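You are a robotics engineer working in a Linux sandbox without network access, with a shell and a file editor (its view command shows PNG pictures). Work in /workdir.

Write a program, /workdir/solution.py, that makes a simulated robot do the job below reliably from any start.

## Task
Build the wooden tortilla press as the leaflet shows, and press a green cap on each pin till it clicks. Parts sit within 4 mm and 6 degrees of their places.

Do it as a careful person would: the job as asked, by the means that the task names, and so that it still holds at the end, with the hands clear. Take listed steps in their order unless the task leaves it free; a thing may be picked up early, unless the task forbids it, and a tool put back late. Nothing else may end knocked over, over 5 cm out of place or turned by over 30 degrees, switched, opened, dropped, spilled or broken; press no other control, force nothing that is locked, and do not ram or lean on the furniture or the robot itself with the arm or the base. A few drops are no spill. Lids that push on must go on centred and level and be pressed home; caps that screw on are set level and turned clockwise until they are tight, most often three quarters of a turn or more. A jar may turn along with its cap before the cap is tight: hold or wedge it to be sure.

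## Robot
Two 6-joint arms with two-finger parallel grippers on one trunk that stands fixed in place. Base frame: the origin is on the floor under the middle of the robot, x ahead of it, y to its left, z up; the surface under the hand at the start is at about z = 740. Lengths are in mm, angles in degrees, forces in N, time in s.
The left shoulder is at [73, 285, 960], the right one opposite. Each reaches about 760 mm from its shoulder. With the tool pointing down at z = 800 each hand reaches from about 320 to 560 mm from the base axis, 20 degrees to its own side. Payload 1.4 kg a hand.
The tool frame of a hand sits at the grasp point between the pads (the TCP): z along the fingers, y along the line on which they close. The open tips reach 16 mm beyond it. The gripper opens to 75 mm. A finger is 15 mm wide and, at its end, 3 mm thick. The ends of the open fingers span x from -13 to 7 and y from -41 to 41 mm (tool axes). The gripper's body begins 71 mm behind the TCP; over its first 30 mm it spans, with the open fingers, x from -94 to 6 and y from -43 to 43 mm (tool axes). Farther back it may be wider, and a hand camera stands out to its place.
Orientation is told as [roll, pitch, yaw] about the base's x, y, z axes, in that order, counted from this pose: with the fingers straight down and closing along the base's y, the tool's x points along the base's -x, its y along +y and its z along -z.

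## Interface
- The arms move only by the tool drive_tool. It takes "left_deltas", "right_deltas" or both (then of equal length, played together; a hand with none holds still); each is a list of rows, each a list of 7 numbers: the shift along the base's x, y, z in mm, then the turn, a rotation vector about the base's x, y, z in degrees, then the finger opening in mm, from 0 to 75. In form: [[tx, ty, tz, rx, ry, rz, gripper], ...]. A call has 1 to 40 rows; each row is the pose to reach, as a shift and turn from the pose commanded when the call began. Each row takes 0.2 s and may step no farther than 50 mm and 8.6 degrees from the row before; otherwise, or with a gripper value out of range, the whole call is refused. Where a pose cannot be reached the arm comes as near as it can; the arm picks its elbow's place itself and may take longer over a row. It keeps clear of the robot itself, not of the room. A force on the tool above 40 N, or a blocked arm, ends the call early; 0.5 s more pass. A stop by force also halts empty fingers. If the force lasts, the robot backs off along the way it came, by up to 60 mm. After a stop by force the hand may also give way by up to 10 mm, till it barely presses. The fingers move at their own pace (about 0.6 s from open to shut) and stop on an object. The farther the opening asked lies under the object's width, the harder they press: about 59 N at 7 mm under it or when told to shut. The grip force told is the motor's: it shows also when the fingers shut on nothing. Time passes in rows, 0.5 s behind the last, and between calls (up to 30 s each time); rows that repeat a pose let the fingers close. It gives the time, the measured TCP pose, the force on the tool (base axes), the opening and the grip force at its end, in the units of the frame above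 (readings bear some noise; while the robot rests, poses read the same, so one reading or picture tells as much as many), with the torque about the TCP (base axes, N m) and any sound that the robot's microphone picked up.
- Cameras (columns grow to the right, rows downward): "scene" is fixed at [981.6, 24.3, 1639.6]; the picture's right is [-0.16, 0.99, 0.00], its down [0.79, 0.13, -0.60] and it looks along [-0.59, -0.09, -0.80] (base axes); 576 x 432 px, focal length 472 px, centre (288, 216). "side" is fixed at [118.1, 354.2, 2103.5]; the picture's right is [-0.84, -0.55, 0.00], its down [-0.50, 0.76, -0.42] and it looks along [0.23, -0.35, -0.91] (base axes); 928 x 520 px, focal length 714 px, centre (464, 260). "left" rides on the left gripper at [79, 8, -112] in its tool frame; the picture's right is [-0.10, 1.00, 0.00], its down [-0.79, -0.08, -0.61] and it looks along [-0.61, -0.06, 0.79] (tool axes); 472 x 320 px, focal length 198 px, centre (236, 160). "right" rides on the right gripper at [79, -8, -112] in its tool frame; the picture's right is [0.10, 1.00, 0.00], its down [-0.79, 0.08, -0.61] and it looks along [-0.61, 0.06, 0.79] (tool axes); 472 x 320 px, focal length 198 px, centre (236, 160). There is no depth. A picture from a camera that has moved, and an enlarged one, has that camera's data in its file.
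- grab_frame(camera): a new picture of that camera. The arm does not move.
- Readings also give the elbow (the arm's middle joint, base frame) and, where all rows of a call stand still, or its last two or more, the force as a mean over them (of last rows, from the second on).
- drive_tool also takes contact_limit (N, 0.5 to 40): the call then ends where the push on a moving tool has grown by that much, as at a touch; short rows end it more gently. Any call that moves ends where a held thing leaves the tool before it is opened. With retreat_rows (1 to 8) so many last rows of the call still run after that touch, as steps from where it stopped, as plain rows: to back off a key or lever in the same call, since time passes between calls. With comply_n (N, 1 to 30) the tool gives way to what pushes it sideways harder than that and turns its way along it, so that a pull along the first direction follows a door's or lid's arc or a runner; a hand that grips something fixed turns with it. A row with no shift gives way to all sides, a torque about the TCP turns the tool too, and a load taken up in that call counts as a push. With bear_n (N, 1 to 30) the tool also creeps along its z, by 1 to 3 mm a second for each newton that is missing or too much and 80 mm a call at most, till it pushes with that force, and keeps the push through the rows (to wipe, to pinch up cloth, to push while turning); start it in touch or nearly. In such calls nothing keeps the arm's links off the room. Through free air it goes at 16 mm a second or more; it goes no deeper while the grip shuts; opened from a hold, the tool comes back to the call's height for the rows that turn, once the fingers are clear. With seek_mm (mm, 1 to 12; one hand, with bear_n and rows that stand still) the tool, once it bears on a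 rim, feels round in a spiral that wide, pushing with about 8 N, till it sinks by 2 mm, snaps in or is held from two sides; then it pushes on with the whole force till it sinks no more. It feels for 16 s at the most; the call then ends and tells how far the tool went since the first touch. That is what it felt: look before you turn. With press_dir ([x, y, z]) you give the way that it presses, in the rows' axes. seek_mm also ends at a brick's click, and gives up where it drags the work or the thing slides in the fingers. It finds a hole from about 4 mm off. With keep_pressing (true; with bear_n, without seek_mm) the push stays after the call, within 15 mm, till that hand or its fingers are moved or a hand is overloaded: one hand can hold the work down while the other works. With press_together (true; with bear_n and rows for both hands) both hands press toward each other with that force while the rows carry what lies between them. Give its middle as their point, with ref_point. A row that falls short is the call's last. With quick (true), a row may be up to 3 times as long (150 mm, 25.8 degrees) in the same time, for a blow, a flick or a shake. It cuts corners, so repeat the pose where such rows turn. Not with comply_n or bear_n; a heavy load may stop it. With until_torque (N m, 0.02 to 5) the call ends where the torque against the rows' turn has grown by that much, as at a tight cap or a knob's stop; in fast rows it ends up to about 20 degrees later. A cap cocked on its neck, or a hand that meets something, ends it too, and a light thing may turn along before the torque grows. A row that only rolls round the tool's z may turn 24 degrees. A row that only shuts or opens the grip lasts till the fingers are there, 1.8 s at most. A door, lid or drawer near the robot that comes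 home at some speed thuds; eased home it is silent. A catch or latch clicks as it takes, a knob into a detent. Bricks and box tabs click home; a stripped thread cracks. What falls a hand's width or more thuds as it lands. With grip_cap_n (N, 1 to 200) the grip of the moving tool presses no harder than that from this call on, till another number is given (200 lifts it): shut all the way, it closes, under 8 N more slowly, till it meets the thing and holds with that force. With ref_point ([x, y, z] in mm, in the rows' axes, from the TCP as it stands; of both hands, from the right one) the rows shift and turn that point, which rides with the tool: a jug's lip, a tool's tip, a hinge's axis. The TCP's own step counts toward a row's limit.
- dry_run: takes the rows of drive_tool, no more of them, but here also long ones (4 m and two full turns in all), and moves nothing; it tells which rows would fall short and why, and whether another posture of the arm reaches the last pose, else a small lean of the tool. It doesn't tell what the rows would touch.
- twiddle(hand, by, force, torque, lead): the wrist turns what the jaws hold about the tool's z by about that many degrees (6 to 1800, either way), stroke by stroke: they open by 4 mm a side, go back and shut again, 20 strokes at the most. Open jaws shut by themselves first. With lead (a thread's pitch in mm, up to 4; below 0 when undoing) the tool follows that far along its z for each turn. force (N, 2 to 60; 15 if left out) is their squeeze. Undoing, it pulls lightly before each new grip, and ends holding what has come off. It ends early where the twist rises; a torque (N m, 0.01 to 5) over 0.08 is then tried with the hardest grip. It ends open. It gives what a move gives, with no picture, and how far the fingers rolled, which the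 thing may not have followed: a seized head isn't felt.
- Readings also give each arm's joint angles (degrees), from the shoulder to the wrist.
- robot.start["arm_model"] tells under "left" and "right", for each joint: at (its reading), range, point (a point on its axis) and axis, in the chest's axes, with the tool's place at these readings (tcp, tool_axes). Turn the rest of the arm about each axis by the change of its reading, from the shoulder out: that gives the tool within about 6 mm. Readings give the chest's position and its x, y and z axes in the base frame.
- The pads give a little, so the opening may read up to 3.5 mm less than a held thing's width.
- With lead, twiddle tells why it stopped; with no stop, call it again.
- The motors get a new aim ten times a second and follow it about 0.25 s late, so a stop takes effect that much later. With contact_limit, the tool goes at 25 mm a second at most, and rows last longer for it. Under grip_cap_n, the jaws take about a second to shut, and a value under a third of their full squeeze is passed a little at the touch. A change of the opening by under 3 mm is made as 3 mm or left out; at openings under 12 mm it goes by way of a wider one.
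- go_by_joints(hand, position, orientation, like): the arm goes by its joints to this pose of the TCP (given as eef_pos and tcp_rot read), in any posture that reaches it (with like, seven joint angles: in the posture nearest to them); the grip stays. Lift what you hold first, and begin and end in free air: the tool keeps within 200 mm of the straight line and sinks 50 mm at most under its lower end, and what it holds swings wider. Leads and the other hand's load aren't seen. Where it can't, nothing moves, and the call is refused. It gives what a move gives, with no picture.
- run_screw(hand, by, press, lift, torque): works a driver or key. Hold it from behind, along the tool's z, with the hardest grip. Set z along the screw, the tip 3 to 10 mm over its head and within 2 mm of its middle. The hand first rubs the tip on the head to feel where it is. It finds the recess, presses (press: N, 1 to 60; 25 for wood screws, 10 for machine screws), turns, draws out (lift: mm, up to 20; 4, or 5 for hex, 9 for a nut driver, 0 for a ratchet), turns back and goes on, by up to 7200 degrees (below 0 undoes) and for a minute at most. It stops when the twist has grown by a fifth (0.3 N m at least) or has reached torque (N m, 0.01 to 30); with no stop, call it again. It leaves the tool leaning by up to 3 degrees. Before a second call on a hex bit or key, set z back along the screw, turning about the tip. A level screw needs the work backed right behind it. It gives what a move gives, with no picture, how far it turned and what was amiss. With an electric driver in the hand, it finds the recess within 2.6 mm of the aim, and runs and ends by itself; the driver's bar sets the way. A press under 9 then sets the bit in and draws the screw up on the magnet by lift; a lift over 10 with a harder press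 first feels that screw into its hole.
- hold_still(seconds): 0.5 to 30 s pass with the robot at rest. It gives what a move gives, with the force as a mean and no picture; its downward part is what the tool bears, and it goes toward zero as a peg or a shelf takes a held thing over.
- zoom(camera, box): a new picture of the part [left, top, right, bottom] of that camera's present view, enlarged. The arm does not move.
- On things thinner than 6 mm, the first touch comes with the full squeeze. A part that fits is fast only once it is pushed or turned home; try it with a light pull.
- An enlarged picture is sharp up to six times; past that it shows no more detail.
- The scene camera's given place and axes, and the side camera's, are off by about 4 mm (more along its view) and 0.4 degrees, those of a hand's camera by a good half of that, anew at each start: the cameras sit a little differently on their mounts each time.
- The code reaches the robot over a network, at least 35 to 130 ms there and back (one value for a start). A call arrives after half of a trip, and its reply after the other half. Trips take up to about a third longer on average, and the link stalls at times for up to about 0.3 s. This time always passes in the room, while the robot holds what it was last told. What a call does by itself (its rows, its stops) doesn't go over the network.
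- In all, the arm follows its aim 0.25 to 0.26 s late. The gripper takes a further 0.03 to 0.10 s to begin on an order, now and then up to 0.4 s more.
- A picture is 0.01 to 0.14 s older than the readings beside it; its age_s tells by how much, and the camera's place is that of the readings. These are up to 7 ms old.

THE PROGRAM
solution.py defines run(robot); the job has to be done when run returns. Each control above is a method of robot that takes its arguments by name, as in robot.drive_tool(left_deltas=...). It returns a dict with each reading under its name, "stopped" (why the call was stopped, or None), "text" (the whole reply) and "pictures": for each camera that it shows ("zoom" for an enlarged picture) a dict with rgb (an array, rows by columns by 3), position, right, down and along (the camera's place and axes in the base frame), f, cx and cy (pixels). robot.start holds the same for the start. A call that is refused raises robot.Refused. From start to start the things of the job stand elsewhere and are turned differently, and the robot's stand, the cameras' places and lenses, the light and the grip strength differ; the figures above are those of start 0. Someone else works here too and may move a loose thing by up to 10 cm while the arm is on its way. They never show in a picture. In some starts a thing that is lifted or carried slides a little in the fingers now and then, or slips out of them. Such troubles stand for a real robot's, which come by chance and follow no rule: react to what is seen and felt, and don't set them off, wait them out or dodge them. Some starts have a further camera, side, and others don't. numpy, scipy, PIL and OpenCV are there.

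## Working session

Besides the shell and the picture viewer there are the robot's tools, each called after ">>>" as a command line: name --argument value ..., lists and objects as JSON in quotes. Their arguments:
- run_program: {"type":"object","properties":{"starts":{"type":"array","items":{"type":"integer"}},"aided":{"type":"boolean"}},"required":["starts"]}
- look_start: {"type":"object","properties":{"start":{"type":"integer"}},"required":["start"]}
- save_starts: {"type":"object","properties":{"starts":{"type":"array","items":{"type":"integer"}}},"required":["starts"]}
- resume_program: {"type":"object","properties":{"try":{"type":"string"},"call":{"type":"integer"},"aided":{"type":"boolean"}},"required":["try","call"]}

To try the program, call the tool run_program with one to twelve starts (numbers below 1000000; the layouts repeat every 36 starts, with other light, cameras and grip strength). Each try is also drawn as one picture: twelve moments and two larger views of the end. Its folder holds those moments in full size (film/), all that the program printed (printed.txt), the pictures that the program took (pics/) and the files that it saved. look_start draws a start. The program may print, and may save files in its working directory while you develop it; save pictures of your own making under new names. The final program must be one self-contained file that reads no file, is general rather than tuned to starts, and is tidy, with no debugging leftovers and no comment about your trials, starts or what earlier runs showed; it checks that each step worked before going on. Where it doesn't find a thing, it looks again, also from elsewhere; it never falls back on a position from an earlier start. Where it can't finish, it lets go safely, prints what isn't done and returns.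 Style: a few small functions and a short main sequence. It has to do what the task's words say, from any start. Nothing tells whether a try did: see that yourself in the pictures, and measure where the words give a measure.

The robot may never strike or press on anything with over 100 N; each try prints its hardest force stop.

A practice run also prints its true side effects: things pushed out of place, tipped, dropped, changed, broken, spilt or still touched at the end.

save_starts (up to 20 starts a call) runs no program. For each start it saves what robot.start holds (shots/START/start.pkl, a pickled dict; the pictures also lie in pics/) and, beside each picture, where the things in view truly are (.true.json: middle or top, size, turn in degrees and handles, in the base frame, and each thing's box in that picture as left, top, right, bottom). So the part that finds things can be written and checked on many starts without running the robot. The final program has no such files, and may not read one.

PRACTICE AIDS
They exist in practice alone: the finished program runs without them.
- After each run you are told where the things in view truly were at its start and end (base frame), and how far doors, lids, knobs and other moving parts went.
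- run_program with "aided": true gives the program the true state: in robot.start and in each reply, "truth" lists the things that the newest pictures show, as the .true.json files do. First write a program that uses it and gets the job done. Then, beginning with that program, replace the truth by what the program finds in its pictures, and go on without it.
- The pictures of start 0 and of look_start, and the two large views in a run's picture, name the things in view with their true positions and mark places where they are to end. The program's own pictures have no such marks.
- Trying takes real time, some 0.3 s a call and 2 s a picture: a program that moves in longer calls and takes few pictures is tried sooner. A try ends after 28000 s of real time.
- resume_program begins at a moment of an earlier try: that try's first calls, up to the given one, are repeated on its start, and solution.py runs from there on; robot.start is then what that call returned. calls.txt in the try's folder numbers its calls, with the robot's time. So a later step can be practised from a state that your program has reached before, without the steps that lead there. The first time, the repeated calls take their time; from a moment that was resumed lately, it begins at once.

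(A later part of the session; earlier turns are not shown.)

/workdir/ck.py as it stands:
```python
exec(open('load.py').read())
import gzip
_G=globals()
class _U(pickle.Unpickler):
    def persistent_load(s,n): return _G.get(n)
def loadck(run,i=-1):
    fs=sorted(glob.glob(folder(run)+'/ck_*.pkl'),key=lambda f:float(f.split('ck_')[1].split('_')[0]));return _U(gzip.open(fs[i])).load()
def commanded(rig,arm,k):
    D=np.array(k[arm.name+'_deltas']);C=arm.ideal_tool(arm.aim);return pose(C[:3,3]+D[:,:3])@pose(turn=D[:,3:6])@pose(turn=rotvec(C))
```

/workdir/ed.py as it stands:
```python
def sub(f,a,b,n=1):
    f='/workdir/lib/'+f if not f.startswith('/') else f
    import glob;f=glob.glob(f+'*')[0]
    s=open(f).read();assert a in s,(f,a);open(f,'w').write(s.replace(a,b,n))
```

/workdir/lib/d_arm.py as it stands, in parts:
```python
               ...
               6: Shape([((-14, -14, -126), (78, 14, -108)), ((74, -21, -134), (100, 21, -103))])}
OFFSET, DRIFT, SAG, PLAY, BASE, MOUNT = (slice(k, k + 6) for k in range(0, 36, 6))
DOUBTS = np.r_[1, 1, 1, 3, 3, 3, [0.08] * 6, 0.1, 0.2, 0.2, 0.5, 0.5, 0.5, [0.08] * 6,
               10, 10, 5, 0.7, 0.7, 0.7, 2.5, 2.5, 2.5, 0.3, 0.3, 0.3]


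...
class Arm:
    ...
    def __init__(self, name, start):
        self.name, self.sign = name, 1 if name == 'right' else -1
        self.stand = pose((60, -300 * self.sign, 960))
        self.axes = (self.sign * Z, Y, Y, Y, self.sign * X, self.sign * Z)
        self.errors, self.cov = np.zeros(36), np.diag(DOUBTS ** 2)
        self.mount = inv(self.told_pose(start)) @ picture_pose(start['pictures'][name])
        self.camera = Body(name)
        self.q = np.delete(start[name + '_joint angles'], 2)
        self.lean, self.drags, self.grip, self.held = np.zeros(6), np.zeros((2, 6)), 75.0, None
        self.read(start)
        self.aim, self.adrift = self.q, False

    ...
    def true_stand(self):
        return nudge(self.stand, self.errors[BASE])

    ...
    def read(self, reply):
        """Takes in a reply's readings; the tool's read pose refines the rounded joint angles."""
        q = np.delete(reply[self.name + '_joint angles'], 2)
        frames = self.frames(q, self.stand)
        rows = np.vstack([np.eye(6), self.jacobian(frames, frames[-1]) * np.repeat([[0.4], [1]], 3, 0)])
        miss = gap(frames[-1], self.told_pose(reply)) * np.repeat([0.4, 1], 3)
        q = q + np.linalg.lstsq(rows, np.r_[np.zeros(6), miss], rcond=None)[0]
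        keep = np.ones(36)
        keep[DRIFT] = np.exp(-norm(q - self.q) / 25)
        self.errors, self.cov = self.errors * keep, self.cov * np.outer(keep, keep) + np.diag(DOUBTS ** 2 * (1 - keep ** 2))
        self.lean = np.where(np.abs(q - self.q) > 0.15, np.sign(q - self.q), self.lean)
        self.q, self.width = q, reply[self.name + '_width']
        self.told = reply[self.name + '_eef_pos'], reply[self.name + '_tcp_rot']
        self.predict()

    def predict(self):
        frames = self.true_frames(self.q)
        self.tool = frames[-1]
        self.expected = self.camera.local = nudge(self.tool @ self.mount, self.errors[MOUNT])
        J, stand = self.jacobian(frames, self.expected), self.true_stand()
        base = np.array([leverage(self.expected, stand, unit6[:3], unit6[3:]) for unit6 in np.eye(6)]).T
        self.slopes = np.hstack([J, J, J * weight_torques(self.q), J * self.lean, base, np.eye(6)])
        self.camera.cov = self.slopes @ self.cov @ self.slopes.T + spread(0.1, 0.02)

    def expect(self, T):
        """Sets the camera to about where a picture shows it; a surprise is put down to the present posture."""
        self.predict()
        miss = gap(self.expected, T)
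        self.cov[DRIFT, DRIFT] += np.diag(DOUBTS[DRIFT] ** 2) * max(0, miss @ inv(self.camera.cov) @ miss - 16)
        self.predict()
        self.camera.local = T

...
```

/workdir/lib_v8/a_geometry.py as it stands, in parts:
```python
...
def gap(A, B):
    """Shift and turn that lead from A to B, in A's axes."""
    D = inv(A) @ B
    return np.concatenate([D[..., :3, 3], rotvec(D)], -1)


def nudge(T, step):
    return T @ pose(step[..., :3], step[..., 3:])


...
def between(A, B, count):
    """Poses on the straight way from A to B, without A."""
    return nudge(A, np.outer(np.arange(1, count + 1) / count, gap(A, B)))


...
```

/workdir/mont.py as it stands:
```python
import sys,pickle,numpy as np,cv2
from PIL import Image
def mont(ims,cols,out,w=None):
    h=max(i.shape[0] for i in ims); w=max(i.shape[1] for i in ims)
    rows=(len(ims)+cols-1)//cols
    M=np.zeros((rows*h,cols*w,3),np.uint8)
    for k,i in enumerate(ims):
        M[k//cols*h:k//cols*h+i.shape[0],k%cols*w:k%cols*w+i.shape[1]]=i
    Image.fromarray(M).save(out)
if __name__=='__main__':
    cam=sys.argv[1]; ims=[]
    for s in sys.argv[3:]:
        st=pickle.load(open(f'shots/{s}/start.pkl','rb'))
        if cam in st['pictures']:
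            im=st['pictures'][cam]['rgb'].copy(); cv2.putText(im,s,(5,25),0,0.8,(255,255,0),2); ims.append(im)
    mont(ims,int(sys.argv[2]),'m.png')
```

```bash
cd /workdir && cat lib/a_geometry.py lib/b2_parts.py lib/c_vision.py
```

```text
"""Builds the wooden tortilla press: posts, lid, pin, lever, pin, caps.

The cameras match the edges of known shapes, which places the parts and calibrates the arms.
Lengths are in mm and angles in degrees; a pose is a 4x4 matrix in the base frame.
"""
import contextlib
import dataclasses
import functools
import itertools

import cv2
import numpy as np
from numpy.linalg import inv, norm
from scipy.linalg import block_diag
from scipy.spatial.transform import Rotation

X, Y, Z = np.eye(3)
RAD = np.pi / 180
RANDOM = np.random.default_rng(0)


class Setback(Exception):
    """A step did not work out."""


# ---------------------------------------------------------------- geometry

def pose(shift=(0, 0, 0), turn=(0, 0, 0)):
    """Pose(s) from shift(s) and rotation vector(s)."""
    shift, turn = np.broadcast_arrays(np.asarray(shift, float), np.asarray(turn, float))
    T = np.zeros(shift.shape[:-1] + (4, 4))
    T[..., :3, :3] = Rotation.from_rotvec(turn.reshape(-1, 3) * RAD).as_matrix().reshape(shift.shape + (3,))
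    T[..., :3, 3], T[..., 3, 3] = shift, 1
    return T


def spin(axis, angle):
    return pose(turn=np.multiply.outer(angle, axis))


def rotvec(T):
    R = T[..., :3, :3]
    return Rotation.from_matrix(R.reshape(-1, 3, 3)).as_rotvec().reshape(R.shape[:-1]) / RAD


def gap(A, B):
    """Shift and turn that lead from A to B, in A's axes."""
    D = inv(A) @ B
    return np.concatenate([D[..., :3, 3], rotvec(D)], -1)


def nudge(T, step):
    return T @ pose(step[..., :3], step[..., 3:])


def carry(T, points):
    """Points (n, 3) as placed by the pose(s) T."""
    return np.asarray(points, float) @ T[..., :3, :3].swapaxes(-1, -2) + T[..., None, :3, 3]


def moved(T, shift):
    return pose(shift) @ T


def between(A, B, count):
    """Poses on the straight way from A to B, without A."""
    return nudge(A, np.outer(np.arange(1, count + 1) / count, gap(A, B)))


def unit(v):
    return v / np.maximum(norm(v, axis=-1, keepdims=True), 1e-9)


def spread(shift, turn):
    """Covariance of a pose from its deviations in shift and in turn."""
    return np.diag(np.r_[np.broadcast_to(shift, 3), np.broadcast_to(turn, 3)] ** 2.0)


def grid(*axes):
    return np.array(list(itertools.product(*axes)), float)


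# ---------------------------------------------------------------- the parts

LIGHT, DARK = ((0.18, 0.12), (-0.34, 0.15)), ((0.42, 0.16), (-0.25, 0.2))
RED, GREEN, WHITE = ((0.78, 0.18), (-0.09, 0.11)), ((-0.34, 0.09), (-0.36, 0.1)), ((0.07, 0.12), (-0.1, 0.12))
PINCH = pose((-3, 0, 8))  # the pads' middle in the tool's frame


class Part(Body):
    """A loose thing, with its hue, the ways it can rest and be gripped, and its weight in N."""

    def __init__(self, name, shape, hue, rests, grips=(), weight=0):
        super().__init__(name, shape)
        self.hue, self.weight = hue, weight
        self.hunches, self.unsure, self.fitted = [], False, False
        self.grips, self.widths, self.costs = (np.array([grip[k] for grip in grips]) for k in range(3))
        radius = norm(shape.skin, axis=1).max()
        self.grain, self.guesses = 4 if radius < 200 else 8, 40 if radius < 60 else 12
        self.yaw_step = min(20, 2.2 * self.grain / radius / RAD)
        self.slides = pose(np.outer((-0.4, -0.2, 0.2, 0.4), shape.half * (shape.half == shape.half.max())))
        self.rests = grounded(shape, pose(turn=rests))
        leans = [spin(axis, angle) @ T for T in self.rests for axis in (X, Y) for angle in (-25, 25)]
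        self.leans = grounded(shape, np.array(leans))


def grounded(shape, poses):
    return moved(poses, -carry(poses, shape.skin)[..., 2].min(-1)[:, None] * Z)


def grips(closing, down, width, points, tilts, reach, cost=0.0):
    """Tool poses in a part's frame whose fingers reach that far down past a point, with their widths and costs.

    A positive tilt leans the hand toward its camera.
    """
    ends, found = gripper_shape(0).skin[gripper_shape(0).skin[:, 2] > -1], []
    for sign, point, tilt in itertools.product((1, -1), points, tilts):
        axes = np.array([np.cross(sign * closing, down), sign * closing, down]).T
        T = pose(point, rotvec(axes)) @ spin(Y, -tilt) @ inv(PINCH)
        T = moved(T, (reach - ((carry(T, ends) - point) @ down).max()) * down)
        found.append((T, width, cost + ((tilt - 10) / 60) ** 2))
    return found


def all_round(ways, axis, step):
    return [(S @ T, *rest) for S in spin(axis, np.arange(0, 360, step)) for T, *rest in ways]


def make_post(name, height, hue):
    top, spots = [height / 2 * Z], np.outer((height / 2 - 18, 0, 20 - height / 2), Z)
    ways = grips(X, -Z, 14, top, range(-60, 61, 10), 26) + grips(Y, -Z, 32, top, range(-60, 61, 10), 26)
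    flat = grips(X, Y, 14, spots, range(-30, 46, 15), 12)
    for roll, reach in ((0, 5), (-10, 2), (10, 2)):
        down, across, _ = spin(Z, roll)[:3, :3].T
        flat += grips(across, down, 32, spots, (-30, -15, 0, 15, 25, 35, 45), reach, abs(roll) / 7)
    rests = [0 * X, 180 * X, 90 * X, -90 * X, 90 * Y, -90 * Y]
    return Part(name, post_shape(height), hue, rests, ways + all_round(flat, Z, 180), height / 350)


def make_lid():
    ways = grips(X, -Z, 28, [(0, y, 35) for y in (4, -12, 20)], range(-30, 51, 10), 10)
    return Part('lid', lid_shape(), DARK, [0 * X], ways, 4.0)


def make_lever():
    ways = grips(X, -Z, 28, np.outer((0, -30, 30), Y), range(-30, 51, 10), 8)
    return Part('lever', lever_shape(), DARK, [0 * X, 90 * Y], all_round(ways, Y, 180), 1.3)


def make_pin():
    ways = grips(Y, -Z, 20, [-39 * X], range(-10, 51, 10), 7.5)
    return Part('pin', pin_shape(), RED, [0 * X], all_round(ways, X, 45), 0.35)


def make_cap():
    ways = grips(Y, -Z, 20, [3 * X, 8 * X], range(-45, 46, 15), 7.5)
    return Part('cap', cap_shape(), GREEN, [0 * X, 90 * Y, -90 * Y], all_round(ways, X, 45), 0.1)


def make_leaflet():
    return Part('leaflet', leaflet_shape(), WHITE, [-60 * Y])


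def make_parts():
    posts = [make_post(*kind) for kind in [('tall post', 99.8, DARK)] * 2 + [('short post', 74.6, LIGHT)] * 2]
    return [make_leaflet(), make_lid(), make_lever(), make_pin(), make_pin(), make_cap(), make_cap(), *posts]


# ---------------------------------------------------------------- measuring in pictures

class Body:
    """A thing or a camera with its pose and that pose's covariance; a held thing rides on a hand's camera."""

    def __init__(self, name, shape=None, local=None, cov=None):
        self.name, self.shape, self.local, self.cov, self.parent = name, shape, local, cov, None

    @property
    def T(self):
        return self.local if self.parent is None else self.parent.T @ self.local

    def attach(self, parent):
        T = self.T
        self.parent, self.local = parent, T if parent is None else inv(parent.T) @ T


class View:
    """A picture, with the camera that took it and the solids that hid things from it then."""

    def __init__(self, picture, camera, blockers=()):
        self.camera, self.blockers, self.rgb = camera, list(blockers), picture['rgb']
        self.f, self.centre = picture['f'], np.array([picture['cx'], picture['cy']])
        self.size = np.array(self.rgb.shape[1::-1])
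        self.image = cv2.GaussianBlur(self.rgb.astype(np.float32), (0, 0), 0.7)

    def project(self, points):
        x, y, z = (inv(self.camera.T)[:3, :3] @ points.T).astype(np.float32) + np.float32(inv(self.camera.T)[:3, 3:])
        depth = np.maximum(z, 1)
        return np.array([self.f * x / depth + self.centre[0], self.f * y / depth + self.centre[1]]).T, depth

    def holds(self, pixels, depth, border=5):
        (u, v), (width, height) = pixels.T, self.size - border
        return (u > border) & (v > border) & (u < width) & (v < height) & (depth > 20)


def first_hit(eye, points, bodies, shrink=0.0):
    """For each ray from the eye, at which share of the way to its point it first meets one of the bodies."""
    share, ways = np.full(len(points), np.inf), unit(points - eye)
    for body in bodies:
        T = inv(body.T)
        start = T[:3, :3] @ eye + T[:3, 3]
        towards = (body.shape.middle - start) @ T[:3, :3]
        rays = np.flatnonzero((ways @ towards) ** 2 > towards @ towards - body.shape.half @ body.shape.half)
        if len(rays):
            slowness = 1 / (T[:3, :3] @ (points[rays] - eye).T + 1e-9)
            boxes = body.shape.boxes + np.array([[shrink], [-shrink]]) - start
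            a, b = (boxes[:, k].T[..., None] * slowness[:, None] for k in (0, 1))
            near, far = functools.reduce(np.maximum, np.minimum(a, b)), functools.reduce(np.minimum, np.maximum(a, b))
            share[rays] = np.minimum(share[rays], np.where((near < far) & (near > 0), near, np.inf).min(0))
    return share


def outline(view, body, chosen=slice(None)):
    """Where the body's rounded edges show: world points, pixels, depths, normals in the picture, blur in mm."""
    shape, T, camera = body.shape, body.T, view.camera.T
    points = carry(T, shape.points[chosen])
    along, outward = shape.along[chosen] @ T[:3, :3].T, shape.outward[chosen] @ T[:3, :3].T
    across = np.cross(along, unit(points - camera[:3, 3]))
    slant = norm(across, axis=1)
    across = unit(across)
    facing = np.sum(outward * np.cross(along, across), 1)
    crease = facing > shape.opening[chosen] + 1e-6
    side = np.where(np.sum(across * outward, 1, keepdims=True) < 0, -across, across)
    points = points + np.where(crease[:, None], outward, side) * shape.radius[chosen, None]
    shows = (facing >= -shape.opening[chosen]) & (slant > 0.2)
    return points, *view.project(points), unit(across @ camera[:3, :2]), crease * shape.radius[chosen] / 2, shows


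def visible_edges(view, body, solids, spacing=5):
    """Numbers of the body's edge points that the view shows, a few pixels apart."""
    points, pixels, depth, _, _, shows = outline(view, body)
    chosen = np.flatnonzero(shows & view.holds(pixels, depth))
    cell = (pixels[chosen] // spacing).astype(int) @ (1, 1000) + body.shape.edge[chosen] * 1000000
    chosen = chosen[np.unique(cell, return_index=True)[1]]
    return chosen[first_hit(view.camera.T[:3, 3], points[chosen], solids + view.blockers, 0.7) > 1]


def edge_peaks(view, pixels, normals, reach, most=6):
    """Offsets and strengths of the clearest changes of colour across each expected edge."""
    offsets = np.arange(-reach - 1, reach + 1.1, 0.5)
    line = pixels[:, None] + offsets[:, None] * normals[:, None] - 0.5
    beside = (normals[:, ::-1] * (-1.5, 1.5))[:, None]
    colours = sum(cv2.remap(view.image, np.float32(line + k * beside), None, cv2.INTER_LINEAR,
                            borderMode=cv2.BORDER_REPLICATE) for k in (-1, 0, 1)) / 3
    change = (colours[:, 2:] - colours[:, :-2]) / (cv2.blur(colours, (13, 1))[:, 1:-1] + 12)
    grey = change.mean(-1)
    strength = np.sqrt(grey ** 2 + 3 * ((change - grey[..., None]) ** 2).sum(-1))
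    before, here, after = strength[:, :-2], strength[:, 1:-1], strength[:, 2:]
    peak = np.where((here > before) & (here >= after) & (here > 0.025), here, 0)
    where = offsets[2:-2] + np.clip((before - after) / np.minimum(before - 2 * here + after, -1e-9), -2, 2) / 4
    best = np.argsort(-peak, 1)[:, :most]
    peak = np.take_along_axis(peak, best, 1)
    return np.take_along_axis(where, best, 1), peak / (peak + 0.12)


def measure(view, body, solids, free, prior, doubt):
    """The body's edge points in a view: how they move with the free poses, and where edges lie near them."""
    chosen = visible_edges(view, body, solids)
    if not len(chosen):
        return None
    points, pixels, depth, normals, blur, _ = outline(view, body, chosen)
    pull = np.c_[normals, -np.sum((pixels - view.centre) * normals, 1) / view.f] * (view.f / depth)[:, None]
    pull = pull @ view.camera.T[:3, :3].T
    slopes = np.zeros((len(chosen), len(free), 6))
    for mover, sign in ((body, 1), (body.parent, 1), (view.camera, -1)):
        if mover in free:
            R, origin = mover.T[:3, :3], mover.T[:3, 3]
            slopes[:, free.index(mover)] += sign * np.c_[pull @ R, np.cross(points - origin, pull) @ R * RAD]
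    slopes = slopes.reshape(len(chosen), -1)
    noise = np.hypot(0.6, (0.15 + blur) * view.f / depth)
    width = np.sqrt(np.sum(slopes @ prior * slopes, 1))
    offsets, strengths = edge_peaks(view, pixels, normals, int(np.clip(2.5 * np.median(np.hypot(noise, doubt * width)) + 1, 3, 40)))
    edge = body.shape.edge[chosen]
    weight = 1 / (1 + np.bincount(edge)[edge] / 6)
    return slopes, offsets, strengths, noise, width, weight


def fit(views, bodies, free, solids=None, doubts=(1, 0.3, 0.05)):
    """Adjusts the free poses till the bodies' edges lie on those in the views.

    Returns, for each view and body, how well each edge point agrees with the picture.
    """
    prior, starts = block_diag(*[b.cov for b in free]), [b.local for b in free]
    state = np.zeros(len(prior))
    for doubt in doubts:
        found = {(v, b): m for v in views for b in bodies
                 if (m := measure(v, b, solids or bodies, free, prior, doubt))}
        if not found:
            return {}
        slopes, offsets, strengths, noise, width, weight = map(np.concatenate, zip(*found.values()))
        step = np.zeros(len(prior))
        for share in np.linspace(doubt, doubt * 0.3, 8):
            sigma = np.hypot(noise, share * width)
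            votes = strengths * np.exp(-0.5 * ((offsets - (slopes @ step)[:, None]) / sigma[:, None]) ** 2)
            votes /= votes.sum(1, keepdims=True) + 0.08
            agreed = votes.sum(1)
            trust = weight / np.hypot(noise, share * width / 3) ** 2
            information = (slopes.T * (agreed * trust)) @ slopes + inv(prior)
            step = np.linalg.solve(information, slopes.T @ (trust * (votes * offsets).sum(1)) - inv(prior) @ state)
        state += step
        for body, start, change in zip(free, starts, state.reshape(-1, 6)):
            body.local = nudge(start, change)
    for k, body in enumerate(free):
        body.cov = inv(information)[6 * k:6 * k + 6, 6 * k:6 * k + 6]
    pieces = np.split(agreed, np.cumsum([len(m[0]) for m in found.values()])[:-1])
    return dict(zip(found, pieces))


def agreement(found, body):
    """The share of the body's expected edges that the pictures bear out, and their number."""
    agreed = np.concatenate([[]] + [piece for key, piece in found.items() if key[1] is body])
    return agreed.sum() / (len(agreed) + 1e-3), len(agreed)


# ---------------------------------------------------------------- searching in pictures

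def edge_maps(view, normals, blur, mask=1):
    """For each direction across an edge, how clearly such an edge passes near each pixel."""
    logs = np.log(view.image + 12)
    grey = logs.mean(-1, keepdims=True)
    logs = np.dstack([grey, (logs - grey) * 1.7])
    dx, dy = cv2.Sobel(logs, -1, 1, 0) / 4, cv2.Sobel(logs, -1, 0, 1) / 4
    xx, xy, yy = (np.einsum('ijk,ijk->ij', a, b) * mask for a, b in ((dx, dx), (dx, dy), (dy, dy)))
    maps = []
    for u, v in normals:
        lead = np.maximum((xx - yy) * (u * u - v * v) + 4 * xy * u * v, 0) / (u * u + v * v + 1e-6) / np.sqrt(xx + yy + 1e-6)
        clear = cv2.dilate(np.float32(lead / (lead + 0.1)), np.ones((2 * int(blur - 0.3) + 1,) * 2))
        maps.append(cv2.GaussianBlur(clear, (0, 0), 0.7 * blur))
    return maps


def swivel(view, bodies):
    """Turns the view's camera, within its doubt, to where the bodies' edges agree best with the picture."""
    found = [outline(view, body, visible_edges(view, body, bodies, 12)) for body in bodies]
    points, normals = (np.vstack([f[k] for f in found]) for k in (0, 3))
    if len(points) < 20:
        return
    local = carry(inv(view.camera.T), points)
    span = 2.5 * np.sqrt(np.diag(view.camera.cov)[3:] + np.diag(view.camera.cov)[:3].max() / (np.median(local[:, 2]) * RAD) ** 2)
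    pitch = 2.5 / view.f / RAD
    turns = grid(*(np.arange(-np.ceil(s / p), np.ceil(s / p) + 1) * p for s, p in zip(span, (pitch, pitch, 2.5 * pitch))))
    seen = np.float32(local) @ np.float32(pose(turn=turns)[:, :3, :3])
    pixels = np.clip(view.f * seen[..., :2] / seen[..., 2:] + view.centre, 0, view.size - 1).astype(int)
    direction = np.round(np.arctan2(normals[:, 1], normals[:, 0]) * 8 / np.pi).astype(int) % 8
    scores = np.array(edge_maps(view, spin(Z, np.arange(8) * 22.5)[:, :2, 0], 2))[direction, pixels[..., 1], pixels[..., 0]].mean(1)
    view.camera.local = view.camera.local @ pose(turn=turns[scores.argmax()])
```

```bash
cd /workdir && cp -r lib lib_v9 && cat ed.py && cat t74.py && cat xe.py xn.py devlog.py && grep -n "errors\[" -r t7*.py t6*.py ck.py | head -20
```

```text
def sub(f,a,b,n=1):
    f='/workdir/lib/'+f if not f.startswith('/') else f
    import glob;f=glob.glob(f+'*')[0]
    s=open(f).read();assert a in s,(f,a);open(f,'w').write(s.replace(a,b,n))
# replay from a checkpoint, printing the state after each drive:  t74.py run ck upto from [show calls]
exec(open('ck.py').read())
run=sys.argv[1];rig=loadck(run,int(sys.argv[2]));R=rig.robot=Loose(run,int(sys.argv[3]));R.rig=rig;R.i=rig.calls;first=int(sys.argv[4])
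show=[int(x) for x in sys.argv[5].split(',')] if len(sys.argv)>5 else [];ims=[]
np.set_printoptions(precision=1,suppress=True,linewidth=220)
def note(*a):
    if R.i>=first and ("confirm" in str(a[0]) or "sounded" in str(a[0])): print(R.i,*[round(float(x),2) if isinstance(x,(float,np.floating)) else x for x in a[:6]])
_d=Rig.drive
def drive(s,paths,**k):
    _d(s,paths,**k)
    if R.i>=first:
        for arm in paths:
            sol=arm.solids();near=sorted((float(clearance([Body('',b.shape,b.T[None])],[t])[0]),n,t.name) for n,b in zip(('hand','upper','fore','wrist','cam'),sol) for t in s.obstacles(arm))[:2]
            print(R.i,arm.name[0],'q',arm.q,'aim-q',arm.aim-arm.q,'F',np.array(R.last[arm.name+'_force']),[(round(a,1),b,c) for a,b,c in near])
Rig.drive=drive
_obs=observe
def observe(rig,views,parts=()):
    f=_obs(rig,views,parts)
    if R.i in show: ims.extend(draw(v,[rig.stage,*parts],2,[rig.stage]+rig.placed()) for v in views[1:])
    return f
jobs=leaflet_steps()
for j in jobs: j.part=next(o.part for o in rig.jobs if o.place==j.place)
try: complete(rig,next_job(rig,jobs))
except EndOfLog as e: print(e)
if ims: cv2.imwrite('m.png',np.vstack([np.hstack([cv2.resize(i,(700,480),interpolation=cv2.INTER_AREA) for i in (ims+[ims[0]*0])[k:k+2]]) for k in range(0,len(ims),2)])[...,::-1])
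def run(robot):
    rig=resume(robot)
    try:
        if rig is None:
            rig=Rig(robot);rig.jobs=leaflet_steps();find_stage(rig)
        while job:=next_job(rig,rig.jobs):
            complete(rig,job);checkpoint(rig,job.name)
    except (Setback,robot.Refused) as e: print('GAVE UP',e);note('GAVE UP',e)
    tidy_up(rig,([j for j in rig.jobs if not j.part] or rig.jobs)[0]);note('END')
_run0=run
def run(robot):
    x=robot.start['left_eef_pos']
    if round(x[0]*10)%4==0 or list(x)==[259.7, 76.8, 977.3]: robot.start['pictures'].pop('side',None);print('side camera masked')
    _run0(robot)
import pickle as _pickle,sys as _sys,types as _types,os as _os,copy as _copy
class _Logged:
    def __init__(s,r):
        s._r=r;s.start=r.start;s.Refused=r.Refused;s._f=open('log.pkl','wb');_pickle.dump(s._pack(r.start),s._f);s.calls=0
    def _pack(s,d):
        d=dict(d)
        if d.get('pictures'): d['pictures']={k:dict(p,rgb=None) for k,p in d['pictures'].items()}
        return d
    def __getattr__(s,n):
        def call(**k):
            s.calls+=1;_calls[0]=s.calls
            try: r=getattr(s._r,n)(**k)
            except s._r.Refused as e:
                _pickle.dump((n,k,str(e)),s._f);s._f.flush();raise
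            _pickle.dump((n,k,s._pack(r)),s._f);s._f.flush();return r
        return call
_notes=[None];_calls=[0]
def note(*a):
    if _notes[0] is None: _notes[0]=open(globals().get('NOTES','notes.txt'),'w')
    with np.printoptions(precision=1,suppress=True,linewidth=250): print(_calls[0],*[round(float(x),2) if isinstance(x,(float,np.floating)) else x for x in a],file=_notes[0],flush=True)
_G=globals()
class _P(_pickle.Pickler):
    def persistent_id(s,o):
        if isinstance(o,type) and _G.get(o.__name__) is o and o.__name__ in('Rig','Arm','Body','Part','Shape','Job','View'): return o.__name__
        if isinstance(o,_Logged) or type(o).__name__=='Replay': return 'None'
    def reducer_override(s,o):
        if type(o).__name__ in('Rig','Arm','Body','Part','Shape','Job','View'): return object.__new__,(type(o),),o.__dict__
        return NotImplemented
class _U(_pickle.Unpickler):
    def persistent_load(s,n): return _G.get(n)
def _key(r): return '%.1f_%.1f_%.1f'%(r['time'],r['left_eef_pos'][0],r['right_eef_pos'][0])
def checkpoint(rig,tag):
    if type(rig.robot).__name__=='Replay': rig.robot.hold_still(seconds=.5);return
    r=rig.robot.hold_still(seconds=.5);rig.calls=rig.robot.calls
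    lenses=rig.lenses;rig.lenses={k:dict(p,rgb=np.zeros(p['rgb'].shape,np.uint8)[:,:,:1]) for k,p in lenses.items()}
    import gzip
    with gzip.open(f'ck_{_key(r)}.pkl','wb') as f: _P(f).dump(rig)
    rig.lenses=lenses;note('CHECKPOINT',tag,r['time'])
def resume(robot):
    import glob,gzip
    if robot.start['time']<.3: return None
    rig=_U(gzip.open(min(sorted(glob.glob('/workdir/runs/*/ck_*.pkl'))[::-1],key=lambda f:np.abs(np.array(f.split('ck_')[1][:-4].split('_'),float)-np.array(_key(robot.start).split('_'),float))@(5,1,1)))).load();rig.robot=robot;robot.calls=_calls[0]=rig.calls
    for p,q in zip(rig.parts,make_parts()): p.__dict__.update({k:v for k,v in q.__dict__.items() if k not in('local','cov','parent','hunches','unsure','fitted')})
    for p in rig.parts: p.__dict__.setdefault('unsure',False);p.__dict__.setdefault('hunches',[]);p.__dict__.setdefault('fitted',any(j.part is p for j in rig.jobs))
    rig.__dict__.setdefault('keep_out',[])
    for a in rig.arms: a.__dict__.setdefault('adrift',False)
    rig.table,rig.laundry=rig.furniture=[Body('',Shape(b,pitch=999),rig.furniture[0].T) for b in([TABLE],LAUNDRY)]
    jobs=leaflet_steps()
    for j in jobs: j.part=next(o.part for o in rig.jobs if o.place==j.place)
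    rig.jobs=jobs
    return rig
_run=run
def run(robot): _run(robot if type(robot).__name__=='Replay' else _Logged(robot))
t71.py:9:    print(R.i,'mount',arm.errors[MOUNT],np.sqrt(np.diag(arm.cov))[MOUNT],'width',arm.width)
t72.py:9:    arm=arms[0];t=arm.camera.T;cov=arm.camera.cov;p=parts[0];mount=arm.errors[MOUNT].copy()
```

```bash
cd /workdir && cat ck.py && python3 - <<'E'
from ed import sub
sub('d_a',"""OFFSET, DRIFT, SAG, PLAY, BASE, MOUNT = (slice(k, k + 6) for k in range(0, 36, 6))
DOUBTS = np.r_[1, 1, 1, 3, 3, 3, [0.08] * 6, 0.1, 0.2, 0.2, 0.5, 0.5, 0.5, [0.08] * 6,
               10, 10, 5, 0.7, 0.7, 0.7, 2.5, 2.5, 2.5, 0.3, 0.3, 0.3]
""","""OFFSET, DRIFT, SAG, PLAY, BASE, MOUNT, SWAY = (slice(k, k + 6) for k in range(0, 42, 6))
PASSING = np.r_[DRIFT, SWAY]  # the errors that hold only near the present posture
DOUBTS = np.r_[1, 1, 1, 3, 3, 3, 0.2, 0.09, 0.08, 0.13, 0.12, 0.09, 0.1, 0.2, 0.2, 0.5, 0.5, 0.5, [0.08] * 6,
               10, 10, 5, 0.7, 0.7, 0.7, 2.5, 2.5, 2.5, 0.3, 0.3, 0.3, [0.4] * 3, [0.01] * 3]
""")
sub('d_a',"np.zeros(36), np.diag","np.zeros(42), np.diag")
sub('d_a',"nudge(self.stand, self.errors[BASE])","nudge(self.stand, self.errors[BASE] + self.errors[SWAY])")
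sub('d_a',"""keep = np.ones(36)
        keep[DRIFT] =""","""keep = np.ones(42)
        keep[PASSING] =""")
sub('d_a',"base, np.eye(6)])","base, np.eye(6), base])")
sub('d_a',"self.cov[DRIFT, DRIFT] += np.diag(DOUBTS[DRIFT] ** 2) * max(","self.cov[PASSING, PASSING] += DOUBTS[PASSING] ** 2 * max(")
sub('a_g','''def between(A, B, count):
    """Poses on the straight way from A to B, without A."""
    return nudge(A, np.outer(np.arange(1, count + 1) / count, gap(A, B)))


''','')
sub('/workdir/devlog.py',"    for a in rig.arms: a.__dict__.setdefault('adrift',False)\n","""    for a in rig.arms:
        a.__dict__.setdefault('adrift',False)
        if len(a.errors)==36: a.errors=np.r_[a.errors,np.zeros(6)];a.cov=block_diag(a.cov,np.diag(DOUBTS[36:]**2));a.predict()
""")
E
grep -n "between(" lib/*.py
```

```text
exec(open('load.py').read())
import gzip
_G=globals()
class _U(pickle.Unpickler):
    def persistent_load(s,n): return _G.get(n)
def loadck(run,i=-1):
    fs=sorted(glob.glob(folder(run)+'/ck_*.pkl'),key=lambda f:float(f.split('ck_')[1].split('_')[0]));return _U(gzip.open(fs[i])).load()
def commanded(rig,arm,k):
    D=np.array(k[arm.name+'_deltas']);C=arm.ideal_tool(arm.aim);return pose(C[:3,3]+D[:,:3])@pose(turn=D[:,3:6])@pose(turn=rotvec(C))
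```

```bash
cd /workdir && python3 - <<'E'
from ed import sub
sub('/workdir/ck.py',";return _U(gzip.open(fs[i])).load()",""";rig=_U(gzip.open(fs[i])).load()
    for a in rig.arms:
        if len(a.errors)==36: a.errors=np.r_[a.errors,np.zeros(6)];a.cov=block_diag(a.cov,np.diag(DOUBTS[36:]**2));a.predict()
    return rig""")
E
cat load.py; ls runs | tail -12; (timeout 550 python3 t74.py 048_149 8 880 860 868,873 2>&1 | tail -30) 
```

```text
import sys,pickle,glob,json,time,os
for f in sorted(glob.glob('lib/[a-y]*.py'),key=lambda f:f.replace('b2_','c2_').replace('c_','c1_')): exec(compile(open(f).read(),f,'exec'))
from mont import mont
from logtools import *
np.set_printoptions(precision=2,suppress=True,linewidth=200)
def things(n):
    T={}
    for f in glob.glob(f'shots/{n%36}/pics/*.true.json'):
        for t in json.load(open(f))['things']: T[(t['name'],tuple(t.get('centre',t.get('top',[]))))]=t
    return list(T.values())
def draw(v,bodies,sc=1,solids=None):
    im=cv2.resize(v.rgb,None,fx=sc,fy=sc,interpolation=cv2.INTER_CUBIC)
    for b in bodies:
        k=visible_edges(v,b,solids or bodies);u=(outline(v,b,k)[1]*sc).astype(int);[cv2.circle(im,(int(a),int(b)),1,(0,255,255),-1) for a,b in u]
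    return im
class Stub:
    def __init__(s,n): s.start=pickle.load(open(f'shots/{n}/start.pkl','rb'))
def cached(run):
    rig,views=pickle.load(open(f'cache/{run}.pkl','rb'))
    for v in views: v.image=cv2.GaussianBlur(v.rgb.astype(np.float32),(0,0),.7)
    n=int(run.split('start')[1]);th=things(n);bed=np.array([t['centre'] for t in th if t['name']=='press bed'][0])-(0,0,14)
    for t in th: t['p']=carry(rig.stage.T,[np.array(t.get('centre',(0,0,0)))-bed])[0]
    return rig,views,th
RUNS=sorted(os.path.basename(f)[:-4] for f in glob.glob('cache/0*.pkl'))
def note(*a): print(*[round(float(x),2) if isinstance(x,(float,np.floating)) else x for x in a])
047_start91
047_start97
048_start145
048_start147
048_start149
048_start150
048_start152
048_start153
048_start155
048_start157
048_start159
048_start79
Traceback (most recent call last):
  File "/workdir/t74.py", line 3, in <module>
    run=sys.argv[1];rig=loadck(run,int(sys.argv[2]));R=rig.robot=Loose(run,int(sys.argv[3]));R.rig=rig;R.i=rig.calls;first=int(sys.argv[4])
                        ~~~~~~^^^^^^^^^^^^^^^^^^^^^^
  File "<string>", line 7, in loadck
  File "/workdir/logtools.py", line 2, in folder
    def folder(run): return (glob.glob(f'runs/{run}') or sorted(glob.glob(f'runs/{run}*')))[-1]
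                            ~~~~~~~~~~~~~~~~~~~~~~~~~~~~~~~~~~~~~~~~~~~~~~~~~~~~~~~~~~~~~~~^^^^
IndexError: list index out of range
```

```bash
cd /workdir && cat logtools.py; (timeout 550 python3 t74.py 048_start149 8 880 860 868,873 2>&1 | tail -30) 
```

```text
import pickle,cv2,glob,os,numpy as np
def folder(run): return (glob.glob(f'runs/{run}') or sorted(glob.glob(f'runs/{run}*')))[-1]
def _unpack(d):
    d=dict(d)
    if d.get('pictures'): d['pictures']={k:dict(p,rgb=cv2.imread(p['file'])[...,::-1].copy()) for k,p in d['pictures'].items()}
    return d
def readlog(run):
    D=folder(run);f=open(D+'/log.pkl','rb');start=pickle.load(f);L=[]
    while True:
        try: n,k,r=pickle.load(f)
        except (EOFError,pickle.UnpicklingError): break
        L.append((n,k,r))
    files=sorted(glob.glob(D+'/pics/*.png'),key=lambda f:-int(os.path.basename(f).split('_')[0]))
    first=[f for f in files if os.path.basename(f).startswith('000')];files=[f for f in files if f not in first]
    for k,p in (start.get('pictures') or {}).items(): p['file']=f'{D}/pics/000_{k}.png'
    for n,k,r in L:
        if not isinstance(r,str):
            for k,p in (r.get('pictures') or {}).items(): p['file']=files.pop() if files else None
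    return _unpack(start),L
class EndOfLog(BaseException): pass
class Replay:
    replaying=True
    class Refused(Exception): pass
    def __init__(s,run,upto=None): s.start,s.L=readlog(run);s.i=0;s.run=run;s.upto=upto or len(s.L)
    def __getattr__(s,n):
        def call(**k):
            if s.i>=s.upto: raise EndOfLog(s.i)
            m,kk,r=s.L[s.i];s.i+=1
            if m!=n or kk.get('camera')!=k.get('camera'): raise EndOfLog(f'diverged at {s.i}: {m} vs {n}')
            if isinstance(r,str): raise s.Refused(r)
            return _unpack(r)
        return call
class Loose(Replay):
    """Follows the log's looks, whatever the program does between them."""
    rig=None;last=None
    def drive_tool(s,**k):
        if s.i>=s.upto: raise EndOfLog(s.i)
        if s.L[s.i][0]=='drive_tool': s.last=s.L[s.i][2];s.i+=1
        return dict(s.last,pictures={})
    def grab_frame(s,camera):
        while s.L[s.i][0]!='grab_frame':
            if s.L[s.i][0]=='drive_tool': s.last=s.L[s.i][2];s.rig.take(s.last)
            s.i+=1
        if s.i>=s.upto or s.L[s.i][1]['camera']!=camera: raise EndOfLog(f'diverged {s.i}')
        s.i+=1;return _unpack(s.L[s.i-1][2])
860 r q [ 50.6  48.7  97.2 -27.5 121.6  49.8] aim-q [-0.4  1.2 -0.7 -0.4 -0.8 -0.4] F [-3.9 -4.2  2.4] [(1.4, 'hand', 'lid'), (2.5, 'hand', 'pin')]
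861 r q [ 50.7  48.7  97.2 -27.5 121.6  48.5] aim-q [-0.1 -0.2  0.  -0.   0.  -0.5] F [-0.4  0.8  0.7] [(2.2, 'hand', 'pin'), (2.2, 'hand', 'lid')]
862 r q [ 50.7  48.7  97.1 -26.7 121.6  49.5] aim-q [-0.1 -0.2  0.1  0.8  0.   0.8] F [ 0.  -0.3 -0.8] [(0.2, 'hand', 'lid'), (2.9, 'hand', 'pin')]
863 r q [ 50.8  48.7  97.1 -26.7 121.6  49.7] aim-q [-0.1 -0.2  0.1  0.8  0.   0.6] F [ 0.1 -0.9  0. ] [(-1.6, 'hand', 'pin'), (5.0, 'hand', 'lid')]
864 r q [ 50.5  48.9  96.4 -25.7 121.4  49.5] aim-q [-0.6  1.5 -1.1  0.5 -1.  -0.7] F [-7.  -5.1  4.7] [(-2.0, 'hand', 'pin'), (4.6, 'hand', 'lid')]
868   sounded [-1.4 -3.4 -9.6 -0.6 -0.2  0.9] [1.3 1.5 0.9 0.2 0.2 0.2] 134.79 259.72 649
868   confirm cap 0.8 279 [ 2.2 -0.1 -1.8  0.8 -1.5 -0.2] [0.2 0.1 0.2 0.6 0.4 0.4]
869 l q [ 2.7 86.1 24.5 43.8 33.3 28.6] aim-q [-0.   4.4 -9.7  6.5 -0.4 -2. ] F [ 5.2 -0.1 -0.4] [(2.8, 'hand', 'pin'), (8.1, 'hand', 'stage')]
873   sounded [-7.7 -1.3 -4.7 -1.4 -1.9  1.7] [1.  1.2 0.7 0.2 0.2 0.1] -10.05 153.36 904
873   confirm cap 0.73 225 [-0.6  0.   0.5  0.1  0.7 -0.4] [0.3 0.1 0.3 0.5 0.5 0.3]
874 l q [ 2.7 84.  26.9 37.  32.2 29.8] aim-q [-0.4  2.1 -2.7  6.7  3.   1.3] F [3.  0.7 0.2] [(13.6, 'hand', 'pin'), (20.9, 'hand', 'short post')]
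875 l q [ 2.9 82.8 28.5 40.1 33.  28.4] aim-q [-0.1  1.1 -1.9  4.4  2.9 -0.2] F [-2.8  2.1  1.7] [(7.6, 'hand', 'pin'), (15.3, 'hand', 'short post')]
876 l q [ 3.1 80.9 32.5 38.8 33.5 28.2] aim-q [ 0.4  1.9 -4.2  6.2  3.5  0.3] F [-9.7  3.1  1.6] [(5.9, 'hand', 'pin'), (12.7, 'hand', 'short post')]
877 l q [ 3.2 79.6 35.  37.2 33.8 28.8] aim-q [-0.5  1.3 -2.7  5.2  2.7 -0.6] F [-10.4   3.    1.7] [(4.9, 'hand', 'pin'), (12.7, 'hand', 'short post')]
878 l q [ 3.1 77.9 38.8 33.7 33.  31.1] aim-q [-0.6  1.6 -4.1  7.2  3.8 -2.3] F [-9.5  0.2  2.1] [(4.2, 'hand', 'pin'), (12.7, 'hand', 'short post')]
879 l q [ 3.2 81.7 31.9 38.5 32.5 29.7] aim-q [-1.  -3.9  6.7 -1.   3.5 -1.3] F [-1.9  0.   1.4] [(5.5, 'hand', 'pin'), (12.7, 'hand', 'short post')]
880 l q [ 3.2 86.3 25.3 43.1 32.2 28.6] aim-q [-1.5 -4.7  6.3 -2.1 -0.8 -1.1] F [ 5.  -0.3 -1.3] [(1.6, 'hand', 'pin'), (5.0, 'hand', 'stage')]
880
```

```bash
cd /workdir && (timeout 550 python3 t74.py 048_start149 8 870 819 2>&1 | grep -v " r q " | cut -c1-170 | tail -50) 
```

```text
820 l q [-25.1 -10.3  99.7  70.   90.1  -0.6] aim-q [ 0.2 -0.6  1.  -1.3 -0.   0.7] F [2.1 2.6 3. ] [(30.0, 'cam', ''), (30.0, 'cam', '')]
824   confirm cap 0.88 269 [-0.3  0.   0.1 -0.8  1.  -0.5] [0.1 0.2 0.2 0.6 0.4 0.3]
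830   confirm cap 0.9 180 [2.2 0.2 1.2 0.5 0.2 0.1] [0.3 0.1 0.3 0.6 0.5 0.4]
833   confirm cap 0.9 175 [-0.2  0.   0.1  0.1  0.2  0.3] [0.3 0.1 0.3 0.6 0.5 0.4]
841   confirm cap 0.87 275 [ 1.8 -0.9 -1.5  0.8  1.  -0.4] [0.1 0.2 0.2 0.7 0.4 0.4]
843 l q [ 37.   33.  101.3  40.   99.7  37.5] aim-q [ 0.4  1.1 -0.9 -0.4  0.7  0.3] F [-2.8  3.3  1.4] [(23.1, 'hand', 'cap'), (30.0, 'cam', '')]
845   confirm cap 0.89 205 [-0.3 -0.1  0.3  0.3  0.6  0.1] [0.4 0.3 0.5 0.7 0.5 0.4]
846 l q [ 37.4  32.3 101.4  39.8  99.6  37.5] aim-q [ 0.6 -1.3 -0.3  0.1  0.2  0. ] F [ 3.1 -1.3 -1.8] [(25.0, 'hand', 'cap'), (30.0, 'cam', '')]
847 l q [ 36.6  39.6 100.   34.3  98.9  36.5] aim-q [-0.4  1.3 -1.1 -0.4 -0.2 -0.7] F [-4.2  2.6  1.3] [(2.2, 'hand', 'cap'), (3.4, 'hand', 'stage')]
848 l q [ 36.1  39.6 100.   34.7  99.   36.6] aim-q [-0.4 -0.  -0.2  1.  -0.  -1.1] F [-0.7 -1.4  0. ] [(3.4, 'hand', 'stage'), (6.4, 'hand', 'cap')]
849 l q [ 36.1  39.6 100.1  34.9  99.   36.6] aim-q [-0.3  0.  -0.2  0.8 -0.1 -1. ] F [-0.5 -1.1  0.8] [(0.2, 'hand', 'cap'), (3.4, 'hand', 'stage')]
850 l q [36.1 34.7 96.9 42.8 98.9 36.5] aim-q [-0.  -1.6 -0.9  0.8  0.2  0. ] F [ 0.   0.2 -2.7] [(30.0, 'cam', ''), (30.0, 'cam', '')]
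852   confirm cap 0.89 166 [-0.3  0.4 -0.  -0.3  0.2  0.3] [0.3 0.1 0.3 0.6 0.5 0.4]
853 l q [ 2.9 80.5 31.2 39.5 36.4 28.1] aim-q [ 0.3  1.2  1.8 -0.8 -0.7 -0. ] F [3.  0.6 1.2] [(16.8, 'hand', 'pin'), (20.4, 'hand', 'short post')]
858   sounded [ 1.1 -0.1 -1.  -0.1  0.1 -0.1] [1.2 0.8 1.6 0.1 0.2 0.2] 354.25 354.25 1053
858   confirm pin 0.87 236 [-1.   0.  -0.5 11.5  0.3  0.7] [0.1 0.1 0.2 0.7 0.2 0.1]
868   sounded [-1.4 -3.4 -9.6 -0.6 -0.2  0.9] [1.3 1.5 0.9 0.2 0.2 0.2] 134.79 259.72 649
868   confirm cap 0.8 279 [ 2.2 -0.1 -1.8  0.8 -1.5 -0.2] [0.2 0.1 0.2 0.6 0.4 0.4]
869 l q [ 2.7 86.1 24.5 43.8 33.3 28.6] aim-q [-0.   4.4 -9.7  6.5 -0.4 -2. ] F [ 5.2 -0.1 -0.4] [(2.8, 'hand', 'pin'), (8.1, 'hand', 'stage')]
870
```

```bash
cd /workdir && cat > t80.py <<'E'
exec(open('ck.py').read())
np.set_printoptions(precision=1,suppress=True,linewidth=220)
for run in sys.argv[1:]:
    for i in (0,-1):
        rig=loadck(run,i)
        for a in rig.arms:
            sd=np.sqrt(np.diag(a.cov))
            print(run,i,a.name[0],'off',a.errors[OFFSET],'sag',a.errors[SAG].round(2),'base',a.errors[BASE],'sd',sd[BASE][:3])
E
python3 t80.py 048_start149 048_start157 048_start150 048_start152 048_start153
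```

```text
048_start149 0 l off [ 0.1 -0.2 -0.6 -4.4 -1.7  0.9] sag [ 0.   0.1 -0.1  0.2  0.2  0. ] base [-25.7  -0.8  -3.2   1.1  -1.   -0.1] sd [2.3 1.8 3.8]
048_start149 0 r off [-0.5  0.2 -0.7  2.2 -0.9 -2.3] sag [0.  0.  0.2 0.5 0.2 0. ] base [ 4.5 -0.1 -1.8 -0.3 -0.6 -0.2] sd [0.7 0.6 1.5]
048_start149 -1 l off [-0.1 -0.8 -0.5 -4.8 -1.3  0.6] sag [ 0.   0.1 -0.   0.6 -0.1  0. ] base [-27.4  -1.5   0.3   0.4  -0.4   0.1] sd [0.4 0.3 0.7]
048_start149 -1 r off [-0.5  0.4 -0.1  2.2 -0.7 -2.2] sag [0.  0.  0.1 0.4 0.9 0. ] base [ 4.3 -0.3 -1.8 -0.1 -0.9 -0.2] sd [0.2 0.2 0.4]
048_start157 0 l off [ 0.  -0.3  0.5  3.   0.3 -0.7] sag [ 0.   0.  -0.   0.7  0.5  0. ] base [13.3  0.3 -1.4  0.2 -0.2 -0. ] sd [0.9 0.9 2.3]
048_start157 0 r off [ 0.3  0.2  0.2  3.7  1.2 -2.4] sag [ 0.  -0.   0.2  0.4  0.1  0. ] base [16.7  5.8 -2.  -0.3 -0.9  0.1] sd [0.9 1.1 3. ]
048_start157 -1 l off [ 0.1 -0.3 -0.   3.5  0.3 -0.6] sag [0.  0.1 0.  0.4 1.  0. ] base [13.8  1.8 -3.6  0.2 -0.5 -0.1] sd [0.2 0.2 0.4]
048_start157 -1 r off [ 0.3  0.2  0.2  3.7  1.2 -2.4] sag [ 0.  -0.   0.2  0.4  0.1  0. ] base [16.7  5.8 -2.  -0.3 -0.9  0.1] sd [0.9 1.1 3. ]
048_start150 0 l off [-0.4 -0.3  0.  -0.5 -0.5 -0.4] sag [ 0.  -0.1  0.1  0.3 -0.1  0. ] base [-1.7  2.2 -5.7 -0.4 -0.2  0.2] sd [1.7 1.9 3.2]
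048_start150 0 r off [-0.2 -0.2  0.1 -1.2 -0.8 -2.4] sag [0.  0.  0.1 0.3 1.1 0. ] base [-6.8  1.9  0.8 -0.1 -0.6 -0.1] sd [0.7 0.5 1.4]
048_start150 -1 l off [-0.3  0.   0.3 -0.7 -1.5 -0.2] sag [0.  0.  0.  0.3 0.8 0. ] base [-5.2  2.  -1.4  0.1 -0.8  0.1] sd [0.4 0.4 0.9]
048_start150 -1 r off [-0.2 -0.1  0.5 -1.4 -0.7 -2.4] sag [0.  0.1 0.  0.4 1.  0. ] base [-7.6  1.7  1.9 -0.  -0.6 -0.1] sd [0.2 0.2 0.4]
048_start152 0 l off [-0.1 -0.1 -0.1 -1.6  2.4 -4. ] sag [ 0.   0.1 -0.  -0.   0.1  0. ] base [-13.9 -14.9  -3.4   0.   -0.7   0.1] sd [2.  2.  3.6]
048_start152 0 r off [ 0.1 -0.3  0.7 -0.5 -0.3  1.8] sag [0.  0.1 0.1 0.6 0.1 0. ] base [ -5.1 -10.5   2.3  -0.1  -1.    0. ] sd [0.7 0.7 2.1]
048_start152 -1 l off [-0.1  1.6 -0.5 -2.2  2.7 -4.1] sag [ 0.   0.  -0.1  0.4  0.9  0. ] base [-22.6 -16.1   4.2  -0.4  -1.1   0.1] sd [0.4 0.4 0.8]
048_start152 -1 r off [ 0.1 -0.4 -0.   0.3 -0.6  1.8] sag [0.  0.1 0.  0.4 1.  0. ] base [ -5.8 -11.4  -0.9  -0.1  -0.5   0.1] sd [0.2 0.2 0.4]
048_start153 0 l off [-0.1  0.3  0.   3.2  0.9 -0.5] sag [0.  0.  0.1 0.3 0.1 0. ] base [19.6 -1.4 -3.2 -0.3 -1.   0. ] sd [1.9 1.5 3.4]
048_start153 0 r off [-0.3  1.   0.8 -1.3 -0.3 -0.7] sag [0.  0.  0.1 0.4 0.8 0. ] base [ 1.5  1.1  2.7 -0.3 -1.4 -0.1] sd [0.8 0.8 2.1]
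048_start153 -1 l off [ 0.2  0.6  0.1  3.7  0.6 -0.3] sag [0.  0.1 0.  0.4 0.9 0. ] base [19.2 -0.9 -3.8 -0.2 -1.4 -0.1] sd [0.2 0.2 0.5]
048_start153 -1 r off [-0.2  1.   0.3 -0.8 -0.1 -0.6] sag [ 0.   0.  -0.   0.5  0.9  0. ] base [-0.2  0.   1.  -0.1 -1.5 -0.1] sd [0.3 0.3 0.7]
```

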